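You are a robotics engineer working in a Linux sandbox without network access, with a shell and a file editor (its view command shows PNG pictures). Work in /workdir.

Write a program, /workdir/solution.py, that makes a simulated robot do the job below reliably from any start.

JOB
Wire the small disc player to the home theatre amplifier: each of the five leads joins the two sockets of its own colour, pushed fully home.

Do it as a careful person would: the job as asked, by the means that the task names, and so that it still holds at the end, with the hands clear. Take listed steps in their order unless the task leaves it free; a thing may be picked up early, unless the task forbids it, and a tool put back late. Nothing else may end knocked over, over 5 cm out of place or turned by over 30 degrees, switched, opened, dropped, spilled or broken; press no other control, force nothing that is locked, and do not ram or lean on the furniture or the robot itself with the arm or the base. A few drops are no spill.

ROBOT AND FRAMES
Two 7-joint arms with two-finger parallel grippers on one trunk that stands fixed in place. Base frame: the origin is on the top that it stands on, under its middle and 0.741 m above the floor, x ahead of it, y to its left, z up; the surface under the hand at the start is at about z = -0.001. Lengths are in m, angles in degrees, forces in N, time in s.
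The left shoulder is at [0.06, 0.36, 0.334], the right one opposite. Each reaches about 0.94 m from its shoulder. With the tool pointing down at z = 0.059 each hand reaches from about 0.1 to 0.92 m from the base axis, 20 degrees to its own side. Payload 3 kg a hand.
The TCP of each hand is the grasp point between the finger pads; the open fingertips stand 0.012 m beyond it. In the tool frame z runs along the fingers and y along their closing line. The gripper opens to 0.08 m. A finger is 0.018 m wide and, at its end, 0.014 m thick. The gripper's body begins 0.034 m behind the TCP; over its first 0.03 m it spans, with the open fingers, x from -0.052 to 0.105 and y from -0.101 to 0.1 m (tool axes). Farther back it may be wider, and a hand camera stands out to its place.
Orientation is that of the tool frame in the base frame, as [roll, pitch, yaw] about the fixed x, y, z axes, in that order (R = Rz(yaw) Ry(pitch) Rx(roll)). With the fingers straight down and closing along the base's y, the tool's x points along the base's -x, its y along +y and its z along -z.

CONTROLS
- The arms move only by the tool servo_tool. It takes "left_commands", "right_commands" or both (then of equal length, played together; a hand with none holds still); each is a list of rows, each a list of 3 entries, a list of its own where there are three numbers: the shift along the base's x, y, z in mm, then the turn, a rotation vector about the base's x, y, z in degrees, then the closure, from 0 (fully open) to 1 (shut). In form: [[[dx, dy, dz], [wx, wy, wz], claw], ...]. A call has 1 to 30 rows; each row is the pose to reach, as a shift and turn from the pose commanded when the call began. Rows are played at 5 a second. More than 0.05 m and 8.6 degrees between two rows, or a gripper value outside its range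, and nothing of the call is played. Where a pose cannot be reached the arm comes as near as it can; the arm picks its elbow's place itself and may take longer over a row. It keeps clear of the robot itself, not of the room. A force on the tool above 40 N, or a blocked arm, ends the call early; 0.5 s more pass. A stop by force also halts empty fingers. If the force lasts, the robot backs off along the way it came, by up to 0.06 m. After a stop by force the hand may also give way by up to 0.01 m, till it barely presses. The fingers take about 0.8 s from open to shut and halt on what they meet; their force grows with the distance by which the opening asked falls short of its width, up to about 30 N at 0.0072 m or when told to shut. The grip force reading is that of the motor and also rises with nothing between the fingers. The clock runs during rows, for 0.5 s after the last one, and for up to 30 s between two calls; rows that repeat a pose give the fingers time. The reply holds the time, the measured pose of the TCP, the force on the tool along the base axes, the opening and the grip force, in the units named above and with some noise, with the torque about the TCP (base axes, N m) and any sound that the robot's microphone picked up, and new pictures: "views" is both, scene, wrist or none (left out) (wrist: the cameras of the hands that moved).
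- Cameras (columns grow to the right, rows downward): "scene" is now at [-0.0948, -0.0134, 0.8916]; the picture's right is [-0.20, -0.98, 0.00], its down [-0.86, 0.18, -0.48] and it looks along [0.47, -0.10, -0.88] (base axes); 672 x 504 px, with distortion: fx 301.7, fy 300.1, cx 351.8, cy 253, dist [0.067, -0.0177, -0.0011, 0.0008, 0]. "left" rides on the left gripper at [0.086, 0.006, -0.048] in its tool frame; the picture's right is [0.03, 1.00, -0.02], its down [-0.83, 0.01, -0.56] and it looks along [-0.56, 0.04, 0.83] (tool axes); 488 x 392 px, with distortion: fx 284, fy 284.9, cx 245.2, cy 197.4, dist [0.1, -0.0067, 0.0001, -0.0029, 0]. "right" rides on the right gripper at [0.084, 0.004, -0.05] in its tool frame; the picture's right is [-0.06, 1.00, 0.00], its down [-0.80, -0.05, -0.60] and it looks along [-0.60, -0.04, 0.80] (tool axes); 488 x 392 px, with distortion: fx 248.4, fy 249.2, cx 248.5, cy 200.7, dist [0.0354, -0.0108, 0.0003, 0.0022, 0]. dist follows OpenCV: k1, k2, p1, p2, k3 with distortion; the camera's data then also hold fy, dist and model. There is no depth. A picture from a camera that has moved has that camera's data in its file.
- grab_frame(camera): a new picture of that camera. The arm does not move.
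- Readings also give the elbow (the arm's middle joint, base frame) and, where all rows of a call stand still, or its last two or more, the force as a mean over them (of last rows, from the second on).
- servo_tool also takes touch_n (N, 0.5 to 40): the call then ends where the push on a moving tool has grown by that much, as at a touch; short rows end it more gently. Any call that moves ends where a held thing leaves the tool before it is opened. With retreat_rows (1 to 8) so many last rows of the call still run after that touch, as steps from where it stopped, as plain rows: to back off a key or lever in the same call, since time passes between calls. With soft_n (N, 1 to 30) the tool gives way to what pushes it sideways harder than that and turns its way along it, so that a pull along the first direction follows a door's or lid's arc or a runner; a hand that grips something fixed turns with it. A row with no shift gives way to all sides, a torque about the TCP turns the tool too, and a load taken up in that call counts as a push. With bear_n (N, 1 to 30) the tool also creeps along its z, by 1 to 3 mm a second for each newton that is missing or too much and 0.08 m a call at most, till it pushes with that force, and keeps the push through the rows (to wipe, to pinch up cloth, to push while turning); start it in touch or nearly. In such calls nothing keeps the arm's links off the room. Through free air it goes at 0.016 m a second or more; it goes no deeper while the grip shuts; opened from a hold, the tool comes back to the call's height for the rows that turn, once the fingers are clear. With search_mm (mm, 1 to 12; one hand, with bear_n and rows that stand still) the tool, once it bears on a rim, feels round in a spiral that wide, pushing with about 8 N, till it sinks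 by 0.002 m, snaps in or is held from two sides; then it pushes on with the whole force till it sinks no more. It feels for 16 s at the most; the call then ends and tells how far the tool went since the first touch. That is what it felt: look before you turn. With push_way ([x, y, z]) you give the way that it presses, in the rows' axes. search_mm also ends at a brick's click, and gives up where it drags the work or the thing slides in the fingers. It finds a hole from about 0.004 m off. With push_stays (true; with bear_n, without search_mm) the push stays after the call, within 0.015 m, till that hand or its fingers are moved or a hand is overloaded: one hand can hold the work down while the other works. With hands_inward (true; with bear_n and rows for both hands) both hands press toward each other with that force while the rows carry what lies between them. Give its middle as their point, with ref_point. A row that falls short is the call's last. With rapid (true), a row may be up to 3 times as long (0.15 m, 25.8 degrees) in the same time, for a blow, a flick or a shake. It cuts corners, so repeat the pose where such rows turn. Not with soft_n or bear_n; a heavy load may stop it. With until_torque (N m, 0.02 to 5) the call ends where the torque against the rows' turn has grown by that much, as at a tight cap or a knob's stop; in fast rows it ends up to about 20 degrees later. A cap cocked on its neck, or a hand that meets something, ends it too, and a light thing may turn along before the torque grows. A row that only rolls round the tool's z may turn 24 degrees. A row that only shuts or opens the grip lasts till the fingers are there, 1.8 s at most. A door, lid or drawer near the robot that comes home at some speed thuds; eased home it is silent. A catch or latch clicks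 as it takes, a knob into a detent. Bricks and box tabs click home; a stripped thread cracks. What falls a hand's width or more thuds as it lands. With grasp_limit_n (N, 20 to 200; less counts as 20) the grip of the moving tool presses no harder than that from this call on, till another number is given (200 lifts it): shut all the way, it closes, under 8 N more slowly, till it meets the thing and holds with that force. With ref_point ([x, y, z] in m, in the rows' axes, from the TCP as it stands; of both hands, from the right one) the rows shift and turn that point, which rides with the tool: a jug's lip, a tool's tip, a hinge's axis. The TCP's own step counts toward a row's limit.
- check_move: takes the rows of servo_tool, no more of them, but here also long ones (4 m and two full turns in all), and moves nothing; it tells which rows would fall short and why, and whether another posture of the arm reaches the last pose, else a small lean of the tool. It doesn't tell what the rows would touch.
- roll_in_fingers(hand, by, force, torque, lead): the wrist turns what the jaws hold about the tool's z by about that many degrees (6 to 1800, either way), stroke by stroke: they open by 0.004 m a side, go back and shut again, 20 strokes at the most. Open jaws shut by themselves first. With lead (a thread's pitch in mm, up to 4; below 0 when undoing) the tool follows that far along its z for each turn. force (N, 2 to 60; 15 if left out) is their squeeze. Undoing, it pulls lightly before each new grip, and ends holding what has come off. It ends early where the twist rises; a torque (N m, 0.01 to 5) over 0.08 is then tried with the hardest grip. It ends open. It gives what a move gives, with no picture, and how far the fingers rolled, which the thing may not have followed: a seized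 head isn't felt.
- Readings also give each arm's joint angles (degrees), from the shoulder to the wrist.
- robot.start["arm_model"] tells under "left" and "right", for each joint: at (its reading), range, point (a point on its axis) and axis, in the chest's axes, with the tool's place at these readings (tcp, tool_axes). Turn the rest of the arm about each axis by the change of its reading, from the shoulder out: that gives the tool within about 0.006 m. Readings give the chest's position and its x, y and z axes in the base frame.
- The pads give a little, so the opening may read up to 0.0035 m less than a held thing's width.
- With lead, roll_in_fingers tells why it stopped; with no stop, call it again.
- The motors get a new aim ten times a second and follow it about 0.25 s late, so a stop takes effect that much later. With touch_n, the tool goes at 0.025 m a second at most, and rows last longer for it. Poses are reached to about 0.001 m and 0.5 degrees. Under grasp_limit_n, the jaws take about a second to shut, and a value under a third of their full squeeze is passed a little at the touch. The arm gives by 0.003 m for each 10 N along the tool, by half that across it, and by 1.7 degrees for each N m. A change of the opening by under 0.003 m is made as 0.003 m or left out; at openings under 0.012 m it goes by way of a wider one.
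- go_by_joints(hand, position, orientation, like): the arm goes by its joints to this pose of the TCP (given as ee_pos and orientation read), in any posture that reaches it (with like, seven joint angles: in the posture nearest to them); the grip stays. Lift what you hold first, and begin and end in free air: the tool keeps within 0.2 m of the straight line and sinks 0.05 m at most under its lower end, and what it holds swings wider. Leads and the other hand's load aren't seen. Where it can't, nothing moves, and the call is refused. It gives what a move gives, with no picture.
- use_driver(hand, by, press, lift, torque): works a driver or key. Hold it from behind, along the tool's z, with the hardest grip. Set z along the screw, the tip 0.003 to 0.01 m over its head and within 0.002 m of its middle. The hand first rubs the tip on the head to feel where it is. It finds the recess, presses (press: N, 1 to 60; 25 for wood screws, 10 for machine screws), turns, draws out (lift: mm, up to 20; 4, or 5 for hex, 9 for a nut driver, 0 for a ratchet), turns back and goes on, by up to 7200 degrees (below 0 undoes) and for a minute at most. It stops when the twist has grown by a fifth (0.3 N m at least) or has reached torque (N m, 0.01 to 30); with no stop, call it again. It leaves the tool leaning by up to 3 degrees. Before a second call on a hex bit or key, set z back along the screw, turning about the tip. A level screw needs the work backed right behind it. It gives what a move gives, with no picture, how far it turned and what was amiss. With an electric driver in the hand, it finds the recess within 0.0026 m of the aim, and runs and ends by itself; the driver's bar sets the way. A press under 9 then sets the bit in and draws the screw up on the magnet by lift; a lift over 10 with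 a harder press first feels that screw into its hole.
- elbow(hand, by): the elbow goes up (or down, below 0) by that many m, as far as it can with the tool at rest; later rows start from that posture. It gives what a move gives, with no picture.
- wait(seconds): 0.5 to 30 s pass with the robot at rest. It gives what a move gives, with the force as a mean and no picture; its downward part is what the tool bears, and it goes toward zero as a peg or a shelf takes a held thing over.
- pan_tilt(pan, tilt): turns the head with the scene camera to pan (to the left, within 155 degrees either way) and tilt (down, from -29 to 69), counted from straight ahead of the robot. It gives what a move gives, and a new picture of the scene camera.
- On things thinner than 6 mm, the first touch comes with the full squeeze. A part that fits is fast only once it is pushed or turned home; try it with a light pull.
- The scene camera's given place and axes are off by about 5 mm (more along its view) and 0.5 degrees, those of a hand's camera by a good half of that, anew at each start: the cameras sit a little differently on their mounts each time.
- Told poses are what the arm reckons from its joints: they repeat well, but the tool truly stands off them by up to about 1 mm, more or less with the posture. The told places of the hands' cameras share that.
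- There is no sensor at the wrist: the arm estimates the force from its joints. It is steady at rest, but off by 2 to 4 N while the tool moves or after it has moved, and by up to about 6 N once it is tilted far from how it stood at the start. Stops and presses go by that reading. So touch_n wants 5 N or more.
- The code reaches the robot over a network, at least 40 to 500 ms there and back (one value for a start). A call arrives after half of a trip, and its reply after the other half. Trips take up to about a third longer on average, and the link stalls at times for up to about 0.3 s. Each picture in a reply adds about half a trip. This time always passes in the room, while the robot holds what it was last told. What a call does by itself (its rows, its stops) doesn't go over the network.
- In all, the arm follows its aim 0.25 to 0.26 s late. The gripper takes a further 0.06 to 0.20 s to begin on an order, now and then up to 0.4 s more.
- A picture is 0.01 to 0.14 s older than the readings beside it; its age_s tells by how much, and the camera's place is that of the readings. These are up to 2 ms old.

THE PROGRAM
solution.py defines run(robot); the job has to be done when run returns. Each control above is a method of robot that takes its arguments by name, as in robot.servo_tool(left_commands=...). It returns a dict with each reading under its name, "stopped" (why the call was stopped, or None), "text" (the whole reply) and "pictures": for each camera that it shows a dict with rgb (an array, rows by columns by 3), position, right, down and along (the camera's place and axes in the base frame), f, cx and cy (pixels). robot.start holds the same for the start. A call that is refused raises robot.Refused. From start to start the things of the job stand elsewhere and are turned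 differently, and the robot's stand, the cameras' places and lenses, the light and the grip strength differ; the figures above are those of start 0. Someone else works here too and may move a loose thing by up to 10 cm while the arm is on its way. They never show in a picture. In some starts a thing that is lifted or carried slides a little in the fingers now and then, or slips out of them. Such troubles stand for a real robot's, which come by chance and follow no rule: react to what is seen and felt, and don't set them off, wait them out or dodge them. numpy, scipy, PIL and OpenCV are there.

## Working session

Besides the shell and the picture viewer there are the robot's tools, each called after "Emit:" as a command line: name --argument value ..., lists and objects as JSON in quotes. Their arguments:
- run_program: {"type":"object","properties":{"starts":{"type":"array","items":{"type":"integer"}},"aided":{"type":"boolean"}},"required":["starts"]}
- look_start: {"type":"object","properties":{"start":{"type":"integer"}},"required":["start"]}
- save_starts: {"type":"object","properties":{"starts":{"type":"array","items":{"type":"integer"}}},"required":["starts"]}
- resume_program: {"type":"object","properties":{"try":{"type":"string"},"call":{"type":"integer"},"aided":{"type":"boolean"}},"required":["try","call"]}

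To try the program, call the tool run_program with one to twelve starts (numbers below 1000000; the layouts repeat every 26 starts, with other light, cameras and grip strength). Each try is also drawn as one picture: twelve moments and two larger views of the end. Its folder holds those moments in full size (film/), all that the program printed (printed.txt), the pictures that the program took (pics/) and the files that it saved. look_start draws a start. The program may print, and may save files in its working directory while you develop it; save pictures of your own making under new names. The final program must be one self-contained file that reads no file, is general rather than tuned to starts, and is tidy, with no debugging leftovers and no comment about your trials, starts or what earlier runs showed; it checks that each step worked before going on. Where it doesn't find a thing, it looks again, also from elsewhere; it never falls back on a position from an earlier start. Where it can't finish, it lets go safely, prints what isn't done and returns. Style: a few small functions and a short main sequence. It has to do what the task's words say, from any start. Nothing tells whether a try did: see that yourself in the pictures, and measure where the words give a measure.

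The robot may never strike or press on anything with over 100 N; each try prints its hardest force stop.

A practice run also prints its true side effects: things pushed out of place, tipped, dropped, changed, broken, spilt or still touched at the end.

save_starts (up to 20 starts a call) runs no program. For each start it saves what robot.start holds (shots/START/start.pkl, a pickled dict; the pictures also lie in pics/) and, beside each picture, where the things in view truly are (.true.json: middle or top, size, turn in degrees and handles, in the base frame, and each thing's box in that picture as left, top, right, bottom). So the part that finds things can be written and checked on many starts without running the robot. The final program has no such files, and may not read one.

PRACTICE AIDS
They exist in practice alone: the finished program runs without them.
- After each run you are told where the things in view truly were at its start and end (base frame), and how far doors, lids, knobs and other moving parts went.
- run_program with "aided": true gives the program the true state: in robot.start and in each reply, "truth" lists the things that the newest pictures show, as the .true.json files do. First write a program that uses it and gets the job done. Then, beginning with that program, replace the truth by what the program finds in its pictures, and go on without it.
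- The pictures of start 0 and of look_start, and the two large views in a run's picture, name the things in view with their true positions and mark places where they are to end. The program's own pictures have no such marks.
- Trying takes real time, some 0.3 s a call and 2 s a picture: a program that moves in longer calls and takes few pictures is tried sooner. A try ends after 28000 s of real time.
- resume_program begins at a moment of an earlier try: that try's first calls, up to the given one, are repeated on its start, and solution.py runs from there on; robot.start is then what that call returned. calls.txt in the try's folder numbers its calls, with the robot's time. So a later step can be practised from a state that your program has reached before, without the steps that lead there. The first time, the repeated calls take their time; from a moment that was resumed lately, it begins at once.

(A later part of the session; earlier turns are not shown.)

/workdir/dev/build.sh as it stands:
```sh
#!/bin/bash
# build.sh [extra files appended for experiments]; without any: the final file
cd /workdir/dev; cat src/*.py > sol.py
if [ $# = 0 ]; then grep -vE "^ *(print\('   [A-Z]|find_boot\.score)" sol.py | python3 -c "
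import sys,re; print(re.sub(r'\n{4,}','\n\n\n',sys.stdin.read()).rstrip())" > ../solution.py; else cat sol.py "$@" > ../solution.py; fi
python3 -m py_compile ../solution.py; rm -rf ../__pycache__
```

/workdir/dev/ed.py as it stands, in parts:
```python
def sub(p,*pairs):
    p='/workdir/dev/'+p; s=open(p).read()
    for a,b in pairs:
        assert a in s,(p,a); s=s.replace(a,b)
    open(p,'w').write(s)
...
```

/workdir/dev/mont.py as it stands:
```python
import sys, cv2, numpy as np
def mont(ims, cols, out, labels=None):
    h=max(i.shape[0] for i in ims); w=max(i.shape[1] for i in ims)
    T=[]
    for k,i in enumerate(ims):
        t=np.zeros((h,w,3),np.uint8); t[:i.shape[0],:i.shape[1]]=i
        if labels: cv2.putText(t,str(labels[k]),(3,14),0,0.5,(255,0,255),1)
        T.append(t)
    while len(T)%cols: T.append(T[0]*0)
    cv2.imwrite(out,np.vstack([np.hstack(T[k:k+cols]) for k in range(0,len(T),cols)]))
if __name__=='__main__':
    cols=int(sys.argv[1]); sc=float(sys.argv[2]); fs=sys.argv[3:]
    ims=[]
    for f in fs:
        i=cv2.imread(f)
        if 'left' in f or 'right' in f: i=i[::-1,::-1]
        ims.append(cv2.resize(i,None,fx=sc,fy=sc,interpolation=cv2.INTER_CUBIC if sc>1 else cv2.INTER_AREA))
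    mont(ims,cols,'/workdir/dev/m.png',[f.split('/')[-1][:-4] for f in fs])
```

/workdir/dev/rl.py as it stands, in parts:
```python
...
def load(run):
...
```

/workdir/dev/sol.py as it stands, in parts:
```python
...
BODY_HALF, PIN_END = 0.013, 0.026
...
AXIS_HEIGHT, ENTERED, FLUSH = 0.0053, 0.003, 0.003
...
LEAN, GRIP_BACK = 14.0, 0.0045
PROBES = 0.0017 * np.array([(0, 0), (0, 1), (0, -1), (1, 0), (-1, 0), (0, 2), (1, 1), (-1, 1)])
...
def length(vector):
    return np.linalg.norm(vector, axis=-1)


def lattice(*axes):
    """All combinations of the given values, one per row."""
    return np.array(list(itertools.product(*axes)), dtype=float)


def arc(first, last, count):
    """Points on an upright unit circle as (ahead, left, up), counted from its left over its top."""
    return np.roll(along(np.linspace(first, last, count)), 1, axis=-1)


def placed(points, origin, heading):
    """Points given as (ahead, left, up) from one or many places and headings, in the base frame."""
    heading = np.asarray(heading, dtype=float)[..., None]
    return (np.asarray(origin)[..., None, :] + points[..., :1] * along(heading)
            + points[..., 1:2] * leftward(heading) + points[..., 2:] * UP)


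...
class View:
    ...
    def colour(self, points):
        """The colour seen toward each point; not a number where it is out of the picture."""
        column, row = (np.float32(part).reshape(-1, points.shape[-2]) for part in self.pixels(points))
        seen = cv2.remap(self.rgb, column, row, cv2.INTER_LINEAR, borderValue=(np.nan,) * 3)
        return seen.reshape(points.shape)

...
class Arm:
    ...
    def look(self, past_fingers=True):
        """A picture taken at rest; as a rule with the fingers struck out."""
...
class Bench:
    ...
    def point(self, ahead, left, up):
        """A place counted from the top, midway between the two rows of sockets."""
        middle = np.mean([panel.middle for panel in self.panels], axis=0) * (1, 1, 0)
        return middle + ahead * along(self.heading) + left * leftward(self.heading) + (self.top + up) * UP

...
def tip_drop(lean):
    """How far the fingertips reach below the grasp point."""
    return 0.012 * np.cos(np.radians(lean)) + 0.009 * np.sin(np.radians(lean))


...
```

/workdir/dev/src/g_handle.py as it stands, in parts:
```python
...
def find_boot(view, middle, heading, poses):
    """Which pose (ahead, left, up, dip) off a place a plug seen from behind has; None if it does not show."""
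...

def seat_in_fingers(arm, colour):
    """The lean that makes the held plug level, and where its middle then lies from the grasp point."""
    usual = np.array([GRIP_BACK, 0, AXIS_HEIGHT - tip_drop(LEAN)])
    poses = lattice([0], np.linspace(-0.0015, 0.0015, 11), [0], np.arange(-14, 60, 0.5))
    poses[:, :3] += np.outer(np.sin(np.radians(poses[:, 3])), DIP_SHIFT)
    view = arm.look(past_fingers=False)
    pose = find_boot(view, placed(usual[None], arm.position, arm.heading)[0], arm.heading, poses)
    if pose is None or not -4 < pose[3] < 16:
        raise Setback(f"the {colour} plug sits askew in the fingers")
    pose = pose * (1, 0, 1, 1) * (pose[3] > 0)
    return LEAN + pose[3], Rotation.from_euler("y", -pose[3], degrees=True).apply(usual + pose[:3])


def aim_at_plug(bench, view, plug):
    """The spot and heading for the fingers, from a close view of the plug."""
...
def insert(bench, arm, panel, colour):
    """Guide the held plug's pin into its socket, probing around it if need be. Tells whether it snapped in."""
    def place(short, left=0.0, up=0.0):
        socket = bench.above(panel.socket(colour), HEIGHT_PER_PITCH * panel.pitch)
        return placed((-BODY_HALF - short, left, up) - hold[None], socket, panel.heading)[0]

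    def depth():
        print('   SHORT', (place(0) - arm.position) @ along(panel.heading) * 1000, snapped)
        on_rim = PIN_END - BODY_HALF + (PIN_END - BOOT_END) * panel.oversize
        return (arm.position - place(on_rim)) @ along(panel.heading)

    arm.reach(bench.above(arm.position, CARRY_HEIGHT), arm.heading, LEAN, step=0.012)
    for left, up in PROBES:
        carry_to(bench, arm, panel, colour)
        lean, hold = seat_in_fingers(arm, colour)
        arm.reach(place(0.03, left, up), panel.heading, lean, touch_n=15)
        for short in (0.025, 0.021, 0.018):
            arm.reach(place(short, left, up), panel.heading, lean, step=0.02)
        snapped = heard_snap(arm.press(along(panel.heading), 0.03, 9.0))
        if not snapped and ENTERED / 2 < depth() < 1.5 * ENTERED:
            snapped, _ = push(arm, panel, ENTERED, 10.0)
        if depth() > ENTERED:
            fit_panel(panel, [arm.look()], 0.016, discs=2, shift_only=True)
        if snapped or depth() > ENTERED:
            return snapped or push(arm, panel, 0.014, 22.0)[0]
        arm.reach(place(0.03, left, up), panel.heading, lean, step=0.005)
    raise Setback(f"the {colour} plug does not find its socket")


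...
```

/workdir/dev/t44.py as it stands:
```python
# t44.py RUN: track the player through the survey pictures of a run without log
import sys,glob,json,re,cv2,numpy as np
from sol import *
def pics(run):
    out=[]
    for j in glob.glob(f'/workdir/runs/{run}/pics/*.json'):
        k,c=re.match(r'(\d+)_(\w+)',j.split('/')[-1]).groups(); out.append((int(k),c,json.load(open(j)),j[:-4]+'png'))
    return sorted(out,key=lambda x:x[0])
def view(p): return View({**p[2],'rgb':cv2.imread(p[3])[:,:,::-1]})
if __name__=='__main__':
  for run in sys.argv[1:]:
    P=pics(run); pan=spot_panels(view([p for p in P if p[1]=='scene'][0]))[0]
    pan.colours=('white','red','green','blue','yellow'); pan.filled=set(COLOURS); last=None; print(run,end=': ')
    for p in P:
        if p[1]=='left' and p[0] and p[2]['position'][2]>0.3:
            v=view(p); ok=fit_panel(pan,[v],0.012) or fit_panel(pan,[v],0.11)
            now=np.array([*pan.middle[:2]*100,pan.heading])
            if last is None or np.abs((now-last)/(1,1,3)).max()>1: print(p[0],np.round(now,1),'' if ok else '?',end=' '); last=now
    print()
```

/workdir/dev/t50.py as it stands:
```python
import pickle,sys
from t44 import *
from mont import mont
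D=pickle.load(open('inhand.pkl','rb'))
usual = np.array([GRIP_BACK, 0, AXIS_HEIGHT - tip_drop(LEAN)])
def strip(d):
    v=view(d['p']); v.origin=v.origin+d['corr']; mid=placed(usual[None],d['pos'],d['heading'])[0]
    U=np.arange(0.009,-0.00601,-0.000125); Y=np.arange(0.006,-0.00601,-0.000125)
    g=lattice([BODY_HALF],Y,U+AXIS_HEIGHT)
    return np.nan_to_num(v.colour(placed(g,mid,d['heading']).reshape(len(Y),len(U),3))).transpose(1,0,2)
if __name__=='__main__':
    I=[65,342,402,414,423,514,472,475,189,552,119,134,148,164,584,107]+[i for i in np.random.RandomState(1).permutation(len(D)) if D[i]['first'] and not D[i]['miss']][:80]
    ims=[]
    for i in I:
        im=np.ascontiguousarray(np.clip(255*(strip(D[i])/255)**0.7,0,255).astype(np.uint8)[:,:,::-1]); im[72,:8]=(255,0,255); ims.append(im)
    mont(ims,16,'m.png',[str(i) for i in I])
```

```bash
cd /workdir/dev && cat > t52.py <<'E'
import pickle,sys
from t44 import *
D=pickle.load(open('inhand.pkl','rb'))
usual = np.array([GRIP_BACK, 0, AXIS_HEIGHT - tip_drop(LEAN)])
rims = lattice([BODY_HALF], np.linspace(-0.0008, 0.0008, 5), np.linspace(-0.002, 0.006, 41))
for d in D:
    v=view(d['p']); v.origin=v.origin+d['corr']; mid=placed(usual[None],d['pos'],d['heading'])[0]; h=d['heading']
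    inner, outer = (v.colour(placed(radius * arc(50, 130, 13), placed(rims, mid, h), h)) for radius in (0.0046, 0.0056))
    e=np.nan_to_num(length(inner-outer)); s=np.median(e,axis=1); d['r']=1000*rims[np.argmax(s),2]
    d['ratio']=s[rims[:,2]>0.0029].max()/s[rims[:,2]<0.0021].max()
    s=np.percentile(e,25,axis=1);d['ratio2']=s[rims[:,2]>0.0029].max()/s[rims[:,2]<0.0021].max()
    d['ratio3']=s[rims[:,2]>0.0029].max()/np.median(e,axis=1)[rims[:,2]<0.0021].max()
up=set()
for i in (65,342,402,414,423,431,439,447,514):
    up.add(i)
    while D[i]['miss']: i+=1; up.add(i)
ok=[i for i,d in enumerate(D) if i not in up and d['A'] is not None and -4<d['A'][3]<16]
for k in('ratio','ratio2','ratio3'):
    print(k,'up',np.sort(np.round([D[i][k] for i in up],1))[[0,1,2,3,5,10,20,30,-1]], 'ok',[(i,round(float(D[i][k]),1)) for i in sorted(ok,key=lambda i:-D[i][k])[:14]])
E
python3 t52.py; cat >> t50.py <<'E'
E
python3 - <<'E'
from t50 import *
I=[123,140,151,164,166,258,265,280,291,295,300,313,327,354,367,381,487,501,526,577,37,114,27,188,15,83,86,107,109,187,201,204,252,260,294,329,397,400,401,412,413,507,570,347,348,72]
ims=[]
for i in I:
    im=np.ascontiguousarray(np.clip(255*(strip(D[i])/255)**0.7,0,255).astype(np.uint8)[:,:,::-1]); im[72,:8]=(255,0,255); ims.append(im)
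mont(ims,12,'m.png',[str(i)+('m' if D[i]['miss'] else '') for i in I])
E
```

```text
ratio up [ 3.3  3.4  3.4  3.4  3.7  4.7  6.2  9.7 22.7] ok [(381, 4.1), (123, 3.7), (140, 2.6), (178, 2.2), (168, 2.1), (327, 2.1), (577, 1.9), (487, 1.9), (220, 1.9), (151, 1.9), (161, 1.8), (526, 1.8), (367, 1.6), (166, 1.6)]
ratio2 up [ 3.4  3.7  3.9  4.   4.1  4.4  6.1 11.2 30.4] ok [(381, 6.1), (151, 2.1), (140, 1.9), (220, 1.7), (280, 1.7), (327, 1.6), (265, 1.4), (300, 1.3), (123, 1.3), (367, 1.3), (166, 1.2), (87, 1.1), (188, 1.1), (258, 1.0)]
ratio3 up [ 2.5  3.   3.   3.1  3.2  3.6  4.9  9.3 21.7] ok [(381, 3.5), (140, 1.8), (151, 1.5), (220, 1.5), (265, 1.2), (123, 1.2), (280, 1.1), (327, 1.1), (367, 1.0), (258, 1.0), (161, 0.9), (87, 0.9), (337, 0.9), (166, 0.8)]
```

View /workdir/dev/m.png

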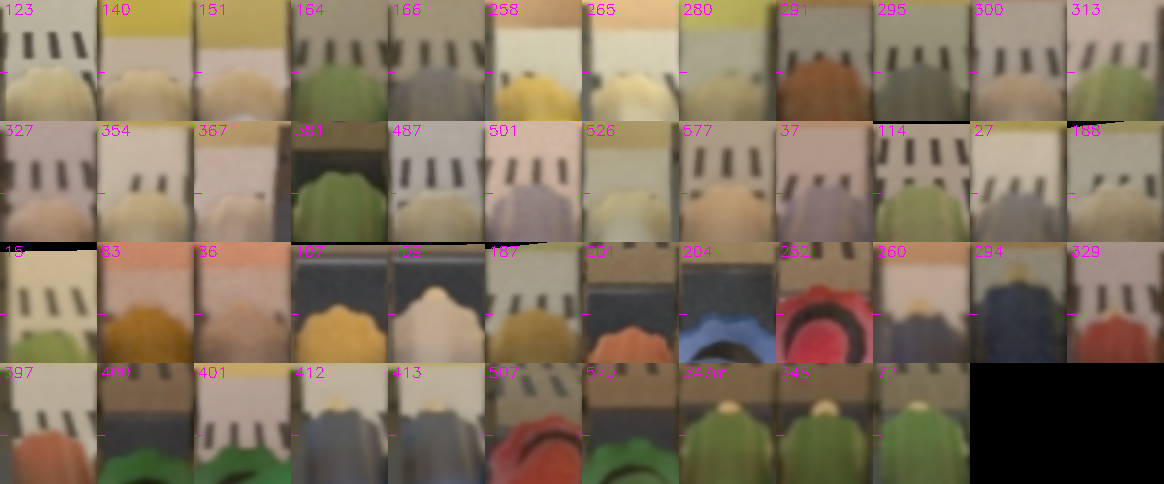

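```bash
cd /workdir/dev && cp -r src src_052 && grep -n "def seat_in_fingers" -A16 src/g_handle.py && python3 - <<'E'
from ed import *
p='src/g_handle.py'
sub(p,('''def seat_in_fingers(arm, colour):
    """The lean that makes the held plug level, and where its middle then lies from the grasp point."""
''','''def nose_rise(view, middle, heading):
    """How far a plug seen from behind has its front rim tipped up; 0 unless that is plain to see."""
    rims = lattice([BODY_HALF], np.linspace(-0.0008, 0.0008, 5), np.linspace(-0.002, 0.006, 41))
    inner, outer = (view.colour(placed(radius * arc(50, 130, 13), placed(rims, middle, heading), heading))
                    for radius in (0.0046, 0.0056))
    edges, rises = np.percentile(np.nan_to_num(length(inner - outer)), 25, axis=1), rims[:, 2]
    return rises[np.argmax(edges)] * (edges[rises > 0.0029].max() > 2.5 * edges[rises < 0.0021].max())


def seat_in_fingers(arm, colour, missed):
    """The lean that makes the held plug level, and where its middle then lies from the grasp point.

    The boot tells whether the plug dips. One that has missed its socket may have its nose tipped up instead.
    """
'''),
('''    view = arm.look(past_fingers=False)
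    pose = find_boot(view, placed(usual[None], arm.position, arm.heading)[0], arm.heading, poses)
''','''    view, middle = arm.look(past_fingers=False), placed(usual[None], arm.position, arm.heading)[0]
    pose = find_boot(view, middle, arm.heading, poses)
'''),
('''    pose = pose * (1, 0, 1, 1) * (pose[3] > 0)
''','''    pose = pose * (1, 0, 1, 1) * (pose[3] > 0)
    rise = nose_rise(view, middle, arm.heading) / 2
    if missed and rise:
        pose = np.array([0, 0, rise, -np.degrees(rise / BODY_HALF)])
'''),
('''    for left, up in PROBES:
        carry_to''','''    for misses, (left, up) in enumerate(PROBES):
        carry_to'''),
('seat_in_fingers(arm, colour)\n        arm.reach','seat_in_fingers(arm, colour, misses > 0)\n        arm.reach'))
E
cat > x16.py <<'E'

MOST_STEPS=6
_dw0=deal_with
def deal_with(bench,plug,panel,grip):
    if not grip.slack and not grip.halfway: grip.lean=5.0
    return _dw0(bench,plug,panel,grip)
_nr=nose_rise
def nose_rise(*a):
    r=_nr(*a); print('   RISE',r); return r
E
diff -r src src_052; ./build.sh x16.py dbg2.py dbg.py
```

```text
17:def seat_in_fingers(arm, colour):
18-    """The lean that makes the held plug level, and where its middle then lies from the grasp point."""
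19-    usual = np.array([GRIP_BACK, 0, AXIS_HEIGHT - tip_drop(LEAN)])
20-    poses = lattice([0], np.linspace(-0.0015, 0.0015, 11), [0], np.arange(-14, 60, 0.5))
21-    poses[:, :3] += np.outer(np.sin(np.radians(poses[:, 3])), DIP_SHIFT)
22-    view = arm.look(past_fingers=False)
23-    pose = find_boot(view, placed(usual[None], arm.position, arm.heading)[0], arm.heading, poses)
24-    if pose is None or not -4 < pose[3] < 16:
25-        raise Setback(f"the {colour} plug sits askew in the fingers")
26-    pose = pose * (1, 0, 1, 1) * (pose[3] > 0)
27-    return LEAN + pose[3], Rotation.from_euler("y", -pose[3], degrees=True).apply(usual + pose[:3])
28-
29-
30-def aim_at_plug(bench, view, plug):
31-    """The spot and heading for the fingers, from a close view of the plug."""
32-    sightings = chart_of(bench, view, plug.middle, 0.06).plugs(plug.colour)
33-    seen = distinct([near for near in sightings if length(near.middle - plug.middle) < 0.016
diff -r src/g_handle.py src_052/g_handle.py
17,30c17,18
< def nose_rise(view, middle, heading):
<     """How far a plug seen from behind has its front rim tipped up; 0 unless that is plain to see."""
<     rims = lattice([BODY_HALF], np.linspace(-0.0008, 0.0008, 5), np.linspace(-0.002, 0.006, 41))
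<     inner, outer = (view.colour(placed(radius * arc(50, 130, 13), placed(rims, middle, heading), heading))
<                     for radius in (0.0046, 0.0056))
<     edges, rises = np.percentile(np.nan_to_num(length(inner - outer)), 25, axis=1), rims[:, 2]
<     return rises[np.argmax(edges)] * (edges[rises > 0.0029].max() > 2.5 * edges[rises < 0.0021].max())
< 
< 
< def seat_in_fingers(arm, colour, missed):
<     """The lean that makes the held plug level, and where its middle then lies from the grasp point.
< 
<     The boot tells whether the plug dips. One that has missed its socket may have its nose tipped up instead.
<     """
---
> def seat_in_fingers(arm, colour):
>     """The lean that makes the held plug level, and where its middle then lies from the grasp point."""
34,35c22,23
<     view, middle = arm.look(past_fingers=False), placed(usual[None], arm.position, arm.heading)[0]
<     pose = find_boot(view, middle, arm.heading, poses)
---
>     view = arm.look(past_fingers=False)
>     pose = find_boot(view, placed(usual[None], arm.position, arm.heading)[0], arm.heading, poses)
39,41d26
<     rise = nose_rise(view, middle, arm.heading) / 2
<     if missed and rise:
<         pose = np.array([0, 0, rise, -np.degrees(rise / BODY_HALF)])
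240c225
<     for misses, (left, up) in enumerate(PROBES):
---
>     for left, up in PROBES:
242c227
<         lean, hold = seat_in_fingers(arm, colour, misses > 0)
---
>         lean, hold = seat_in_fingers(arm, colour)
```

Emit:
run_program --starts '[156,154]'

```text
start 156: the program ran to its end; ended at 606 s after 334 calls; force stops 0; side effects: none; picture: runs/055_start156/film.png
truly, at the start (base frame, m): green signal lead middle [0.305, 0.131, 0.002]; green signal plug middle [0.406, 0.216, 0.004], turned 117.0 degrees; green signal plug middle [0.432, 0.165, 0.004], turned 115.0 degrees; white signal lead middle [0.247, 0.046, 0.002]; white signal plug middle [0.364, 0.101, 0.004], turned 101.0 degrees; white signal plug middle [0.378, 0.057, 0.005], turned 107.0 degrees; yellow signal lead middle [0.289, 0.02, 0.002]; yellow signal plug middle [0.429, 0.016, 0.004], turned 76.0 degrees; yellow signal plug middle [0.398, -0.037, 0.004], turned 81.0 degrees; red signal lead middle [0.298, -0.092, 0.001]; red signal plug middle [0.434, -0.104, 0.004], turned 72.0 degrees; red signal plug middle [0.4, -0.177, 0.004], turned 74.0 degrees; blue signal lead middle [0.294, -0.355, 0.001]; blue signal plug middle [0.368, -0.275, 0.004], turned 95.0 degrees; blue signal plug middle [0.434, -0.303, 0.004], turned 120.0 degrees; small disc player middle [0.584, 0.094, 0.032], turned -92.0 degrees
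truly, at the end (base frame, m): green signal lead middle [0.329, 0.161, 0.003]; green signal plug middle [0.449, 0.248, 0.004], turned 121.0 degrees; green signal plug middle [0.401, 0.114, 0.004], turned 174.0 degrees; white signal lead middle [0.276, 0.055, 0.003]; white signal plug middle [0.365, 0.111, 0.005], turned 84.0 degrees; white signal plug middle [0.426, 0.032, 0.006], turned 116.0 degrees; yellow signal lead middle [0.363, -0.064, 0.016]; yellow signal plug middle [0.486, 0.019, 0.038], turned 89.0 degrees; yellow signal plug middle [0.473, -0.18, 0.038], turned 84.0 degrees; red signal lead middle [0.297, -0.093, 0.001]; red signal plug middle [0.434, -0.104, 0.004], turned 71.0 degrees; red signal plug middle [0.4, -0.177, 0.004], turned 74.0 degrees; blue signal lead middle [0.294, -0.355, 0.001]; blue signal plug middle [0.368, -0.275, 0.004], turned 95.0 degrees; blue signal plug middle [0.434, -0.303, 0.004], turned 120.0 degrees; home theatre amplifier middle [0.573, -0.189, 0.046], turned -95.0 degrees

start 154: the program ran to its end; ended at 630 s after 342 calls; force stops 5, the hardest at 68 N; side effects: none; picture: runs/055_start154/film.png
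truly, at the start (base frame, m): green signal lead middle [0.235, 0.199, -0.007]; green signal plug middle [0.365, 0.23, -0.003], turned 91.0 degrees; green signal plug middle [0.366, 0.172, -0.003], turned 91.0 degrees; white signal lead middle [0.195, 0.04, -0.005]; white signal plug middle [0.263, 0.083, -0.003], turned 164.0 degrees; white signal plug middle [0.331, 0.055, -0.003], turned 85.0 degrees; yellow signal lead middle [0.285, -0.038, -0.007]; yellow signal plug middle [0.407, 0.02, -0.003], turned 122.0 degrees; yellow signal plug middle [0.413, -0.043, -0.003], turned 84.0 degrees; red signal lead middle [0.291, -0.19, -0.007]; red signal plug middle [0.435, -0.149, -0.003], turned 89.0 degrees; red signal plug middle [0.374, -0.172, -0.003], turned 147.0 degrees; blue signal lead middle [0.297, -0.24, -0.005]; blue signal plug middle [0.456, -0.254, -0.003], turned 64.0 degrees; blue signal plug middle [0.36, -0.318, -0.003], turned 112.0 degrees; home theatre amplifier middle [0.586, -0.156, 0.041], turned -81.0 degrees
truly, at the end (base frame, m): green signal lead middle [0.235, 0.199, -0.007]; green signal plug middle [0.365, 0.23, -0.003], turned 91.0 degrees; green signal plug middle [0.366, 0.172, -0.003], turned 91.0 degrees; white signal lead middle [0.187, 0.041, -0.006]; white signal plug middle [0.291, 0.091, -0.003], turned 131.0 degrees; white signal plug middle [0.321, 0.055, -0.003], turned 88.0 degrees; yellow signal lead middle [0.27, -0.01, 0.002]; yellow signal plug middle [0.449, 0.037, 0.033], turned 100.0 degrees; yellow signal plug middle [0.32, -0.097, -0.003], turned 83.0 degrees; red signal lead middle [0.291, -0.19, -0.007]; red signal plug middle [0.435, -0.149, -0.003], turned 90.0 degrees; red signal plug middle [0.375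, -0.172, -0.003], turned 147.0 degrees; blue signal lead middle [0.297, -0.24, -0.005]; blue signal plug middle [0.456, -0.254, -0.003], turned 64.0 degrees; blue signal plug middle [0.36, -0.318, -0.003], turned 112.0 degrees; home theatre amplifier middle [0.588, -0.157, 0.041], turned -81.0 degrees
```

```bash
cd /workdir && for s in 156 154; do echo "## $s"; grep -E "Looking|====|DIP|RISE|OUT|snap|above 40|force on" runs/055_start$s/log.txt | cut -c1-200 | sed 's/RISE \(0\.[0-9]\{1,4\}\).*/R\1/' | awk '/DIP|R0|OUT/{printf "%s", $0; next}{print "\n"$0}' | grep -v '^$'; done; awk '/==== yellow A/{f=1} f' runs/055_start154/log.txt | grep -E "insert" | head -34 | cut -c1-260
```

```text
## 156
  ==== yellow A left at d0.092 s0.000 h-6 q1.19 slack 0.000 cost 0.6
   OUT 2.0 q104
#30 pick_up/press servo l t52.1 p[0.3903, -0.0366, 0.0119] o[-180.0, 5.0, 171.2] F[-0.4, -0.5, -0.8] g0.0181  stopped in row 19 (left hand): the force on the tool changed by as much as was asked; the 
   DIP -1.0 q77   R0.0048
#43 insert/press servo l t75.8 p[0.4514, -0.1784, 0.047] o[179.9, 14.0, 174.4] F[0.0, -1.3, -1.6] g0.0097  stopped in row 10 (left hand): the force on the tool changed by as much as was asked; the com
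   DIP -0.5 q80   R0.005
#54 insert/press servo l t94.5 p[0.4581, -0.1783, 0.047] o[-179.7, 2.9, 174.3] F[4.4, -2.9, -3.3] g0.0097  stopped in row 15 (left hand): the force on the tool changed by as much as was asked; the com
#61 insert/push servo l t102.8 p[0.4648, -0.1791, 0.047] o[180.0, 2.3, 174.1] F[-17.4, 1.4, 0.7] g0.0097 snap 
   OUT -1.4999999999999996 q111
  ==== yellow P left at d0.064 s0.057 h-14 q1.22 slack 0.000 cost 0.5
   OUT 1.2500000000000002 q102
#84 pick_up/press servo l t140.5 p[0.4227, 0.019, 0.0119] o[180.0, 4.9, 163.0] F[-0.4, -1.7, 0.8] g0.0176  stopped in row 19 (left hand): the force on the tool changed by as much as was asked; the com
   DIP -2.0 q87   R0.004
#97 insert/press servo l t160.0 p[0.4609, 0.0223, 0.0464] o[180.0, 13.6, 178.1] F[-0.5, -2.3, -0.7] g0.0097  stopped in row 11 (left hand): the force on the tool changed by as much as was asked; the c
   DIP -1.5 q91   R0.0042
#108 insert/press servo l t179.6 p[0.4702, 0.0216, 0.0461] o[-179.8, 4.5, 177.3] F[0.4, -1.2, -3.5] g0.0097  stopped in row 19 (left hand): the force on the tool changed by as much as was asked; the c
#116 insert/push servo l t189.3 p[0.4789, 0.0203, 0.046] o[-180.0, 4.1, 177.1] F[-17.8, 1.9, 3.0] g0.0097 snap 
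   OUT -0.0 q101
  ==== white P right at d0.135 s0.140 h12 q1.29 slack 0.152 cost 3.8
#139 pick_up/press servo r t227.4 p[0.2201, 0.057, 0.0108] o[-179.9, 0.0, -137.6] F[0.7, -3.2, -0.2] g0.0124  stopped in row 19 (right hand): the force on the tool changed by as much as was asked; the
  ==== white P right at d0.162 s0.196 h13 q1.23 slack 0.000 cost 0.6
   OUT 2.0 q120
#171 pick_up/press servo r t296.3 p[0.3332, 0.1589, 0.0118] o[179.9, 4.8, -170.3] F[-0.8, -1.7, 0.0] g0.0181  stopped in row 20 (right hand): the force on the tool changed by as much as was asked; the
   DIP 0.0 q102   R0.0
#184 insert/press servo r t317.8 p[0.4662, 0.1698, 0.0469] o[179.9, 13.9, 179.1] F[-2.5, -1.9, -1.6] g0.0101  stopped in row 9 (right hand): the force on the tool changed by as much as was asked; the 
   DIP 0.0 q98   R0.0
#195 insert/press servo r t335.0 p[0.4661, 0.17, 0.0489] o[179.8, 14.0, 179.2] F[-2.7, -2.1, -1.0] g0.0099  stopped in row 9 (right hand): the force on the tool changed by as much as was asked; the co
   DIP 0.0 q94   R0.0
#206 insert/press servo r t352.8 p[0.4664, 0.1699, 0.0454] o[179.9, 14.5, 179.7] F[-1.6, -2.0, -3.2] g0.0101  stopped in row 10 (right hand): the force on the tool changed by as much as was asked; the
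   DIP 0.5 q108   R0.0
#217 insert/press servo r t370.6 p[0.4664, 0.1716, 0.0474] o[-179.7, 14.7, 179.2] F[-1.5, -3.8, -0.6] g0.0101  stopped in row 9 (right hand): the force on the tool changed by as much as was asked; the
   DIP 0.0 q103   R0.0
#228 insert/press servo r t388.3 p[0.4661, 0.1686, 0.0469] o[180.0, 14.0, 179.7] F[-1.0, -2.6, -2.7] g0.0101  stopped in row 10 (right hand): the force on the tool changed by as much as was asked; the
   DIP -0.5 q103   R0.0
#239 insert/press servo r t405.7 p[0.4665, 0.1703, 0.0507] o[-180.0, 14.0, 179.1] F[-2.8, -1.5, -1.3] g0.0101  stopped in row 9 (right hand): the force on the tool changed by as much as was asked; the
   DIP 0.5 q101   R0.0
#250 insert/press servo r t423.1 p[0.4665, 0.1713, 0.0487] o[179.8, 14.8, 179.0] F[-3.1, -2.1, -3.5] g0.0101  stopped in row 9 (right hand): the force on the tool changed by as much as was asked; the 
   DIP 0.5 q99   R0.0
#261 insert/press servo r t440.9 p[0.4665, 0.168, 0.049] o[179.7, 14.3, 179.4] F[-0.5, -1.9, -2.5] g0.0101  stopped in row 11 (right hand): the force on the tool changed by as much as was asked; the c
#271 lay_down/flatten/press servo r t471.6 p[0.3553, 0.126, 0.0176] o[-179.9, 0.0, 157.1] F[-1.1, -3.1, 1.7] g0.0  stopped in row 5 (right hand): the force on the tool changed by as much as was asked;
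Looking again: the white plug does not find its socket.
  ==== white P right at d0.104 s0.143 h-24 q1.24 slack 0.042 cost 4.4
#289 pick_up/press servo r t505.1 p[0.3548, 0.1237, 0.011] o[-180.0, 0.0, 156.0] F[-0.1, -0.2, 0.4] g0.0124  stopped in row 19 (right hand): the force on the tool changed by as much as was asked; the 
  ==== white P right at d0.098 s0.209 h3 q1.25 slack 0.052 cost 4.4
#321 pick_up/press servo r t566.5 p[0.3512, 0.1694, 0.0112] o[180.0, -0.1, 179.9] F[-0.9, -2.1, 1.3] g0.0118  stopped in row 19 (right hand): the force on the tool changed by as much as was asked; the
#329 lay_down/press servo r t587.4 p[0.3129, 0.1162, 0.0111] o[179.7, -0.1, 176.9] F[0.0, 0.2, 1.0] g0.0025  stopped in row 12 (right hand): the force on the tool changed by as much as was asked; the 
## 154
  ==== yellow A right at d0.056 s-0.009 h-15 q1.30 slack 0.000 cost 0.6
   OUT 2.5 q99
#30 pick_up/press servo r t49.7 p[0.4046, -0.0418, 0.0041] o[-179.8, 5.0, 173.1] F[1.3, 0.1, 2.5] g0.0183  stopped in row 17 (right hand): the force on the tool changed by as much as was asked; the co
   DIP -2.0 q85   R0.0056
#43 insert/press servo r t71.5 p[0.4583, -0.1763, 0.0412] o[-179.7, 13.9, -171.2] F[-1.5, 1.1, 1.9] g0.0104  stopped in row 6 (right hand): the force on the tool changed by as much as was asked; the c
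   DIP -2.0 q82   R0.0058
#53 insert/reach servo r t85.4 p[0.4569, -0.1766, 0.0439] o[-180.0, 2.1, -171.7] F[-5.9, -1.2, 10.1] g0.0104  stopped in row 1 (right hand): the force on the tool passed its limit at 68 N (the reading
#61 lay_down/flatten/press servo r t113.2 p[0.344, -0.0897, 0.0166] o[180.0, -0.1, -171.6] F[-0.4, 0.5, 2.2] g0.0  stopped in row 24 (right hand): the force on the tool changed by as much as was asked
Looking again: the right hand did not get where it was sent.
  ==== yellow P right at d0.075 s0.033 h31 q1.29 slack 0.000 cost 0.6
   OUT 2.5 q87
#79 pick_up/press servo r t144.7 p[0.3799, -0.0101, 0.0039] o[-180.0, 5.0, -141.4] F[1.8, -1.9, 3.4] g0.0174  stopped in row 17 (right hand): the force on the tool changed by as much as was asked; the
   DIP -1.5 q81   R0.0054
#94 insert/press servo r t164.9 p[0.417, 0.0348, 0.0418] o[179.5, 13.8, -172.0] F[-2.3, 1.5, 2.2] g0.0104  stopped in row 7 (right hand): the force on the tool changed by as much as was asked; the com
   DIP -1.0 q80   R0.0054
#105 insert/press servo r t182.3 p[0.4267, 0.0372, 0.0412] o[179.7, 2.3, -172.9] F[-0.7, 1.4, 3.0] g0.0104  stopped in row 17 (right hand): the force on the tool changed by as much as was asked; the c
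#113 insert/push servo r t191.2 p[0.4409, 0.0362, 0.0408] o[-179.8, 1.6, -172.4] F[-17.9, -2.3, 0.2] g0.0104 snap 
   OUT 1.2499999999999993 q110
  ==== yellow A right at d0.084 s-0.045 h-24 q1.30 slack 0.000 cost 0.6
   OUT 2.75 q102
#136 pick_up/press servo r t227.8 p[0.3867, -0.0828, 0.004] o[-179.9, 5.2, 165.0] F[1.0, -0.7, 5.0] g0.018  stopped in row 19 (right hand): the force on the tool changed by as much as was asked; the c
   DIP -2.0 q81   R0.0054
#149 insert/press servo r t248.2 p[0.4578, -0.1756, 0.0419] o[-179.8, 14.0, -171.7] F[0.7, 0.3, 2.2] g0.0104  stopped in row 6 (right hand): the force on the tool changed by as much as was asked; the 
   DIP -1.0 q82   R0.006
#156 insert/reach servo r t259.1 p[0.4434, -0.1793, 0.0439] o[179.8, 1.8, -171.5] F[0.6, 1.0, 0.4] g0.0104  stopped in row 2 (right hand): the force on the tool passed its limit at 40 N (the readings 
#160 lay_down/press servo r t278.8 p[0.3052, -0.0833, 0.0041] o[179.9, 5.0, 149.2] F[0.0, 0.4, 2.8] g0.0104  stopped in row 12 (right hand): the force on the tool changed by as much as was asked; the 
#164 lay_down/flatten/press servo r t287.2 p[0.2755, -0.0656, 0.0351] o[-179.8, 0.0, 148.8] F[0.2, -0.3, 1.7] g0.0  stopped in row 15 (right hand): the force on the tool changed by as much as was aske
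Looking again: the right hand did not get where it was sent.
  ==== yellow A left at d0.138 s-0.055 h-6 q1.31 slack 0.000 cost 0.7
   OUT 2.5 q103
#182 pick_up/press servo l t318.3 p[0.3365, -0.1047, 0.0044] o[179.9, 5.3, -175.3] F[1.4, 0.4, 0.8] g0.0183  stopped in row 19 (left hand): the force on the tool changed by as much as was asked; the c
   DIP -2.5 q86   R0.005
#195 insert/press servo l t338.8 p[0.4593, -0.1762, 0.0413] o[180.0, 13.9, -171.4] F[0.1, -0.6, 0.0] g0.0104  stopped in row 8 (left hand): the force on the tool changed by as much as was asked; the c
   DIP -3.0 q80   R0.0052
#206 insert/press servo l t353.0 p[0.4576, -0.1772, 0.044] o[180.0, 3.0, -171.2] F[1.0, -0.7, 1.5] g0.0104  stopped in row 1 (left hand): the force on the tool changed by as much as was asked; the com
   DIP -2.0 q87   R0.0052
#217 insert/press servo l t368.2 p[0.448, -0.1805, 0.0385] o[-179.7, 4.6, -171.0] F[-0.6, -0.5, 0.2] g0.0104  stopped in row 2 (left hand): the force on the tool changed by as much as was asked; the c
   DIP -2.0 q86   R0.0052
#227 insert/reach servo l t381.4 p[0.4452, -0.1786, 0.0396] o[-179.6, 4.3, -171.0] F[-0.4, -2.4, 0.4] g0.0104  stopped in row 1 (left hand): the force on the tool passed its limit at 59 N (the reading
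Looking again: the left hand did not get where it was sent.
  ==== yellow A left at d0.140 s-0.027 h-8 q1.31 slack 0.000 cost 0.7
   OUT 3.2500000000000004 q114
#254 pick_up/press servo l t443.7 p[0.3306, -0.0784, 0.0046] o[-179.7, 4.9, -177.4] F[1.3, 0.1, 0.4] g0.0177  stopped in row 18 (left hand): the force on the tool changed by as much as was asked; the 
   DIP -1.5 q77   R0.0058
#267 insert/press servo l t465.1 p[0.4601, -0.1771, 0.0421] o[-179.6, 14.2, -171.4] F[0.5, -0.7, -0.2] g0.0104  stopped in row 7 (left hand): the force on the tool changed by as much as was asked; the
   DIP -1.5 q79   R0.0058
#274 insert/reach servo l t475.9 p[0.4469, -0.1787, 0.0444] o[179.9, 1.7, -171.5] F[2.3, -0.5, -0.2] g0.0104  stopped in row 2 (left hand): the force on the tool passed its limit at 40 N (the readings
Looking again: the left hand did not get where it was sent.
  ==== yellow A left at d0.169 s-0.051 h-21 q1.28 slack 0.000 cost 0.7
   OUT 3.0 q109
#301 pick_up/press servo l t538.4 p[0.3043, -0.1045, 0.0045] o[179.6, 5.0, 167.7] F[1.4, -0.1, 1.6] g0.0177  stopped in row 18 (left hand): the force on the tool changed by as much as was asked; the c
   DIP -1.5 q77   R0.0056
#314 insert/press servo l t559.9 p[0.4597, -0.1775, 0.0418] o[-180.0, 14.0, -170.7] F[0.7, -0.6, -0.6] g0.0104  stopped in row 7 (left hand): the force on the tool changed by as much as was asked; the
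   DIP -0.5 q80   R0.006
#325 insert/press servo l t575.6 p[0.4616, -0.1784, 0.0449] o[180.0, 1.5, -171.1] F[-0.1, 0.4, 0.8] g0.0104  stopped in row 6 (left hand): the force on the tool changed by as much as was asked; the co
   DIP -1.5 q75   R0.0052
#334 insert/reach servo l t588.5 p[0.4474, -0.1803, 0.0384] o[-179.7, 4.2, -170.9] F[-1.4, 2.1, -0.1] g0.0104  stopped in row 1 (left hand): the force on the tool passed its limit at 40 N (the reading
Looking again: the left hand did not get where it was sent.
#33 insert/reach servo r t54.4 p[0.4042, -0.0418, 0.1062] o[-180.0, 13.9, 173.3] F[2.7, -1.1, -0.6] g0.0107  
#34 insert/carry_to/reach servo r t60.8 p[0.4086, -0.1847, 0.1016] o[179.7, 14.1, -171.4] F[-0.3, 1.4, 3.4] g0.0107  
#35 insert/carry_to/look servo r t61.6 p[0.4087, -0.1846, 0.1016] o[179.8, 14.1, -171.4] F[-0.4, 1.4, 3.4] g0.0107  
#37 insert/seat_in_fingers/look servo r t63.0 p[0.4087, -0.1846, 0.1016] o[179.8, 14.1, -171.4] F[-0.4, 1.3, 3.4] g0.0107  
#39 insert/reach servo r t66.9 p[0.4439, -0.1785, 0.0414] o[179.8, 14.1, -171.4] F[-0.7, -0.1, 1.4] g0.0104  
#40 insert/reach servo r t67.8 p[0.4484, -0.1784, 0.0413] o[-179.7, 14.0, -171.2] F[0.4, -0.6, 1.9] g0.0104  
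#41 insert/reach servo r t68.7 p[0.4527, -0.177, 0.0418] o[179.8, 14.0, -171.8] F[0.1, 0.2, 1.7] g0.0104  
#42 insert/reach servo r t69.6 p[0.4558, -0.1767, 0.0417] o[-179.6, 13.9, -171.1] F[-0.4, 1.2, 2.8] g0.0104  
#43 insert/press servo r t71.5 p[0.4583, -0.1763, 0.0412] o[-179.7, 13.9, -171.2] F[-1.5, 1.1, 1.9] g0.0104  stopped in row 6 (right hand): the force on the tool changed by as much as was asked; the commanded pose now lies on the row's line, as far along as t
#44 insert/reach servo r t72.8 p[0.4441, -0.1784, 0.0419] o[179.9, 13.8, -171.3] F[2.1, 0.6, 1.9] g0.0104  
#45 insert/carry_to/reach servo r t76.2 p[0.4084, -0.1838, 0.1013] o[180.0, 14.3, -171.8] F[1.7, 0.0, 0.6] g0.0104  
#46 insert/carry_to/look servo r t77.1 p[0.4083, -0.1839, 0.1012] o[179.9, 14.3, -171.8] F[2.0, -0.4, 0.3] g0.0104  
#48 insert/seat_in_fingers/look servo r t78.5 p[0.4083, -0.1839, 0.1012] o[179.9, 14.3, -171.8] F[2.0, -0.4, 0.2] g0.0104  
#50 insert/reach servo r t82.2 p[0.4452, -0.1784, 0.0439] o[180.0, 1.5, -171.3] F[-3.1, -0.5, 7.8] g0.0104  
#51 insert/reach servo r t83.1 p[0.4501, -0.177, 0.0432] o[-180.0, 2.3, -171.5] F[-5.6, -3.9, 17.2] g0.0104  
#52 insert/reach servo r t84.0 p[0.4542, -0.1762, 0.0439] o[179.8, 1.8, -171.4] F[-4.8, 1.6, 19.1] g0.0104  
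#53 insert/reach servo r t85.4 p[0.4569, -0.1766, 0.0439] o[-180.0, 2.1, -171.7] F[-5.9, -1.2, 10.1] g0.0104  stopped in row 1 (right hand): the force on the tool passed its limit at 68 N (the readings are from after the stop); the commanded pose is now the me
#82 insert/reach servo r t149.5 p[0.3794, -0.0106, 0.1063] o[180.0, 13.7, -140.9] F[2.2, -0.7, -0.4] g0.0104  
#83 insert/carry_to/reach servo r t151.8 p[0.3671, 0.028, 0.1015] o[-179.9, 14.3, -171.3] F[1.8, -2.6, 0.3] g0.0104  
#84 insert/carry_to/reach elbow r t153.0 p[0.3674, 0.0276, 0.1018] o[-179.9, 14.2, -171.8] F[1.2, -1.0, 0.5] g0.0104  
#85 insert/carry_to/look servo r t153.9 p[0.3675, 0.0276, 0.1018] o[-179.9, 14.2, -171.8] F[1.3, -0.9, 0.5] g0.0104  
#87 insert/seat_in_fingers/look servo r t155.2 p[0.3675, 0.0276, 0.1018] o[-179.9, 14.2, -171.8] F[1.3, -0.9, 0.5] g0.0104  
#89 insert/reach servo r t158.9 p[0.4027, 0.0324, 0.0409] o[180.0, 13.7, -171.9] F[1.0, -1.0, 3.8] g0.0104  
#90 insert/reach elbow r t160.3 p[0.4023, 0.0325, 0.0408] o[180.0, 13.7, -171.9] F[3.5, -1.5, 1.8] g0.0104  
#91 insert/reach servo r t161.2 p[0.407, 0.0333, 0.0418] o[-179.9, 14.2, -172.4] F[0.6, -1.0, 2.1] g0.0104  
#92 insert/reach servo r t162.1 p[0.4112, 0.0351, 0.0416] o[-179.9, 14.2, -172.4] F[-0.6, -0.8, -0.3] g0.0104  
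#93 insert/reach servo r t162.9 p[0.4151, 0.034, 0.0419] o[179.5, 13.8, -172.0] F[-1.1, 0.2, 1.1] g0.0104  
#94 insert/press servo r t164.9 p[0.417, 0.0348, 0.0418] o[179.5, 13.8, -172.0] F[-2.3, 1.5, 2.2] g0.0104  stopped in row 7 (right hand): the force on the tool changed by as much as was asked; the commanded pose now lies on the row's line, as far along as t
#95 insert/reach servo r t166.2 p[0.4017, 0.0335, 0.0411] o[-179.9, 14.2, -172.3] F[2.7, -1.0, 0.5] g0.0104  
#96 insert/carry_to/reach servo r t169.7 p[0.3669, 0.028, 0.1009] o[180.0, 13.7, -172.3] F[3.5, -0.1, -0.3] g0.0104  
#97 insert/carry_to/look servo r t170.6 p[0.367, 0.0279, 0.1008] o[180.0, 13.7, -172.3] F[3.4, -0.1, -0.3] g0.0104  
#99 insert/seat_in_fingers/look servo r t171.8 p[0.367, 0.0279, 0.1009] o[180.0, 13.7, -172.3] F[3.3, -0.2, -0.2] g0.0104  
#101 insert/reach servo r t175.6 p[0.402, 0.0327, 0.0412] o[179.8, 2.3, -172.4] F[1.8, 0.2, 4.8] g0.0104  
#102 insert/reach servo r t176.4 p[0.4073, 0.034, 0.0416] o[-179.8, 2.3, -172.9] F[-0.5, -0.6, 2.3] g0.0104  
```

```bash
cd /workdir/dev && rm -rf src_055 && mv src src_055 && cp -r src_052 src && ./build.sh && md5sum ../solution.py final_052.py && wc -l ../solution.py && ls -d ../runs/05[3-9]*
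```

```text
2c34e546a76328f8d99d6f7998010091  ../solution.py
2c34e546a76328f8d99d6f7998010091  final_052.py
1235 ../solution.py
../runs/053_start156
../runs/053_start159
../runs/055_start154
../runs/055_start156
```

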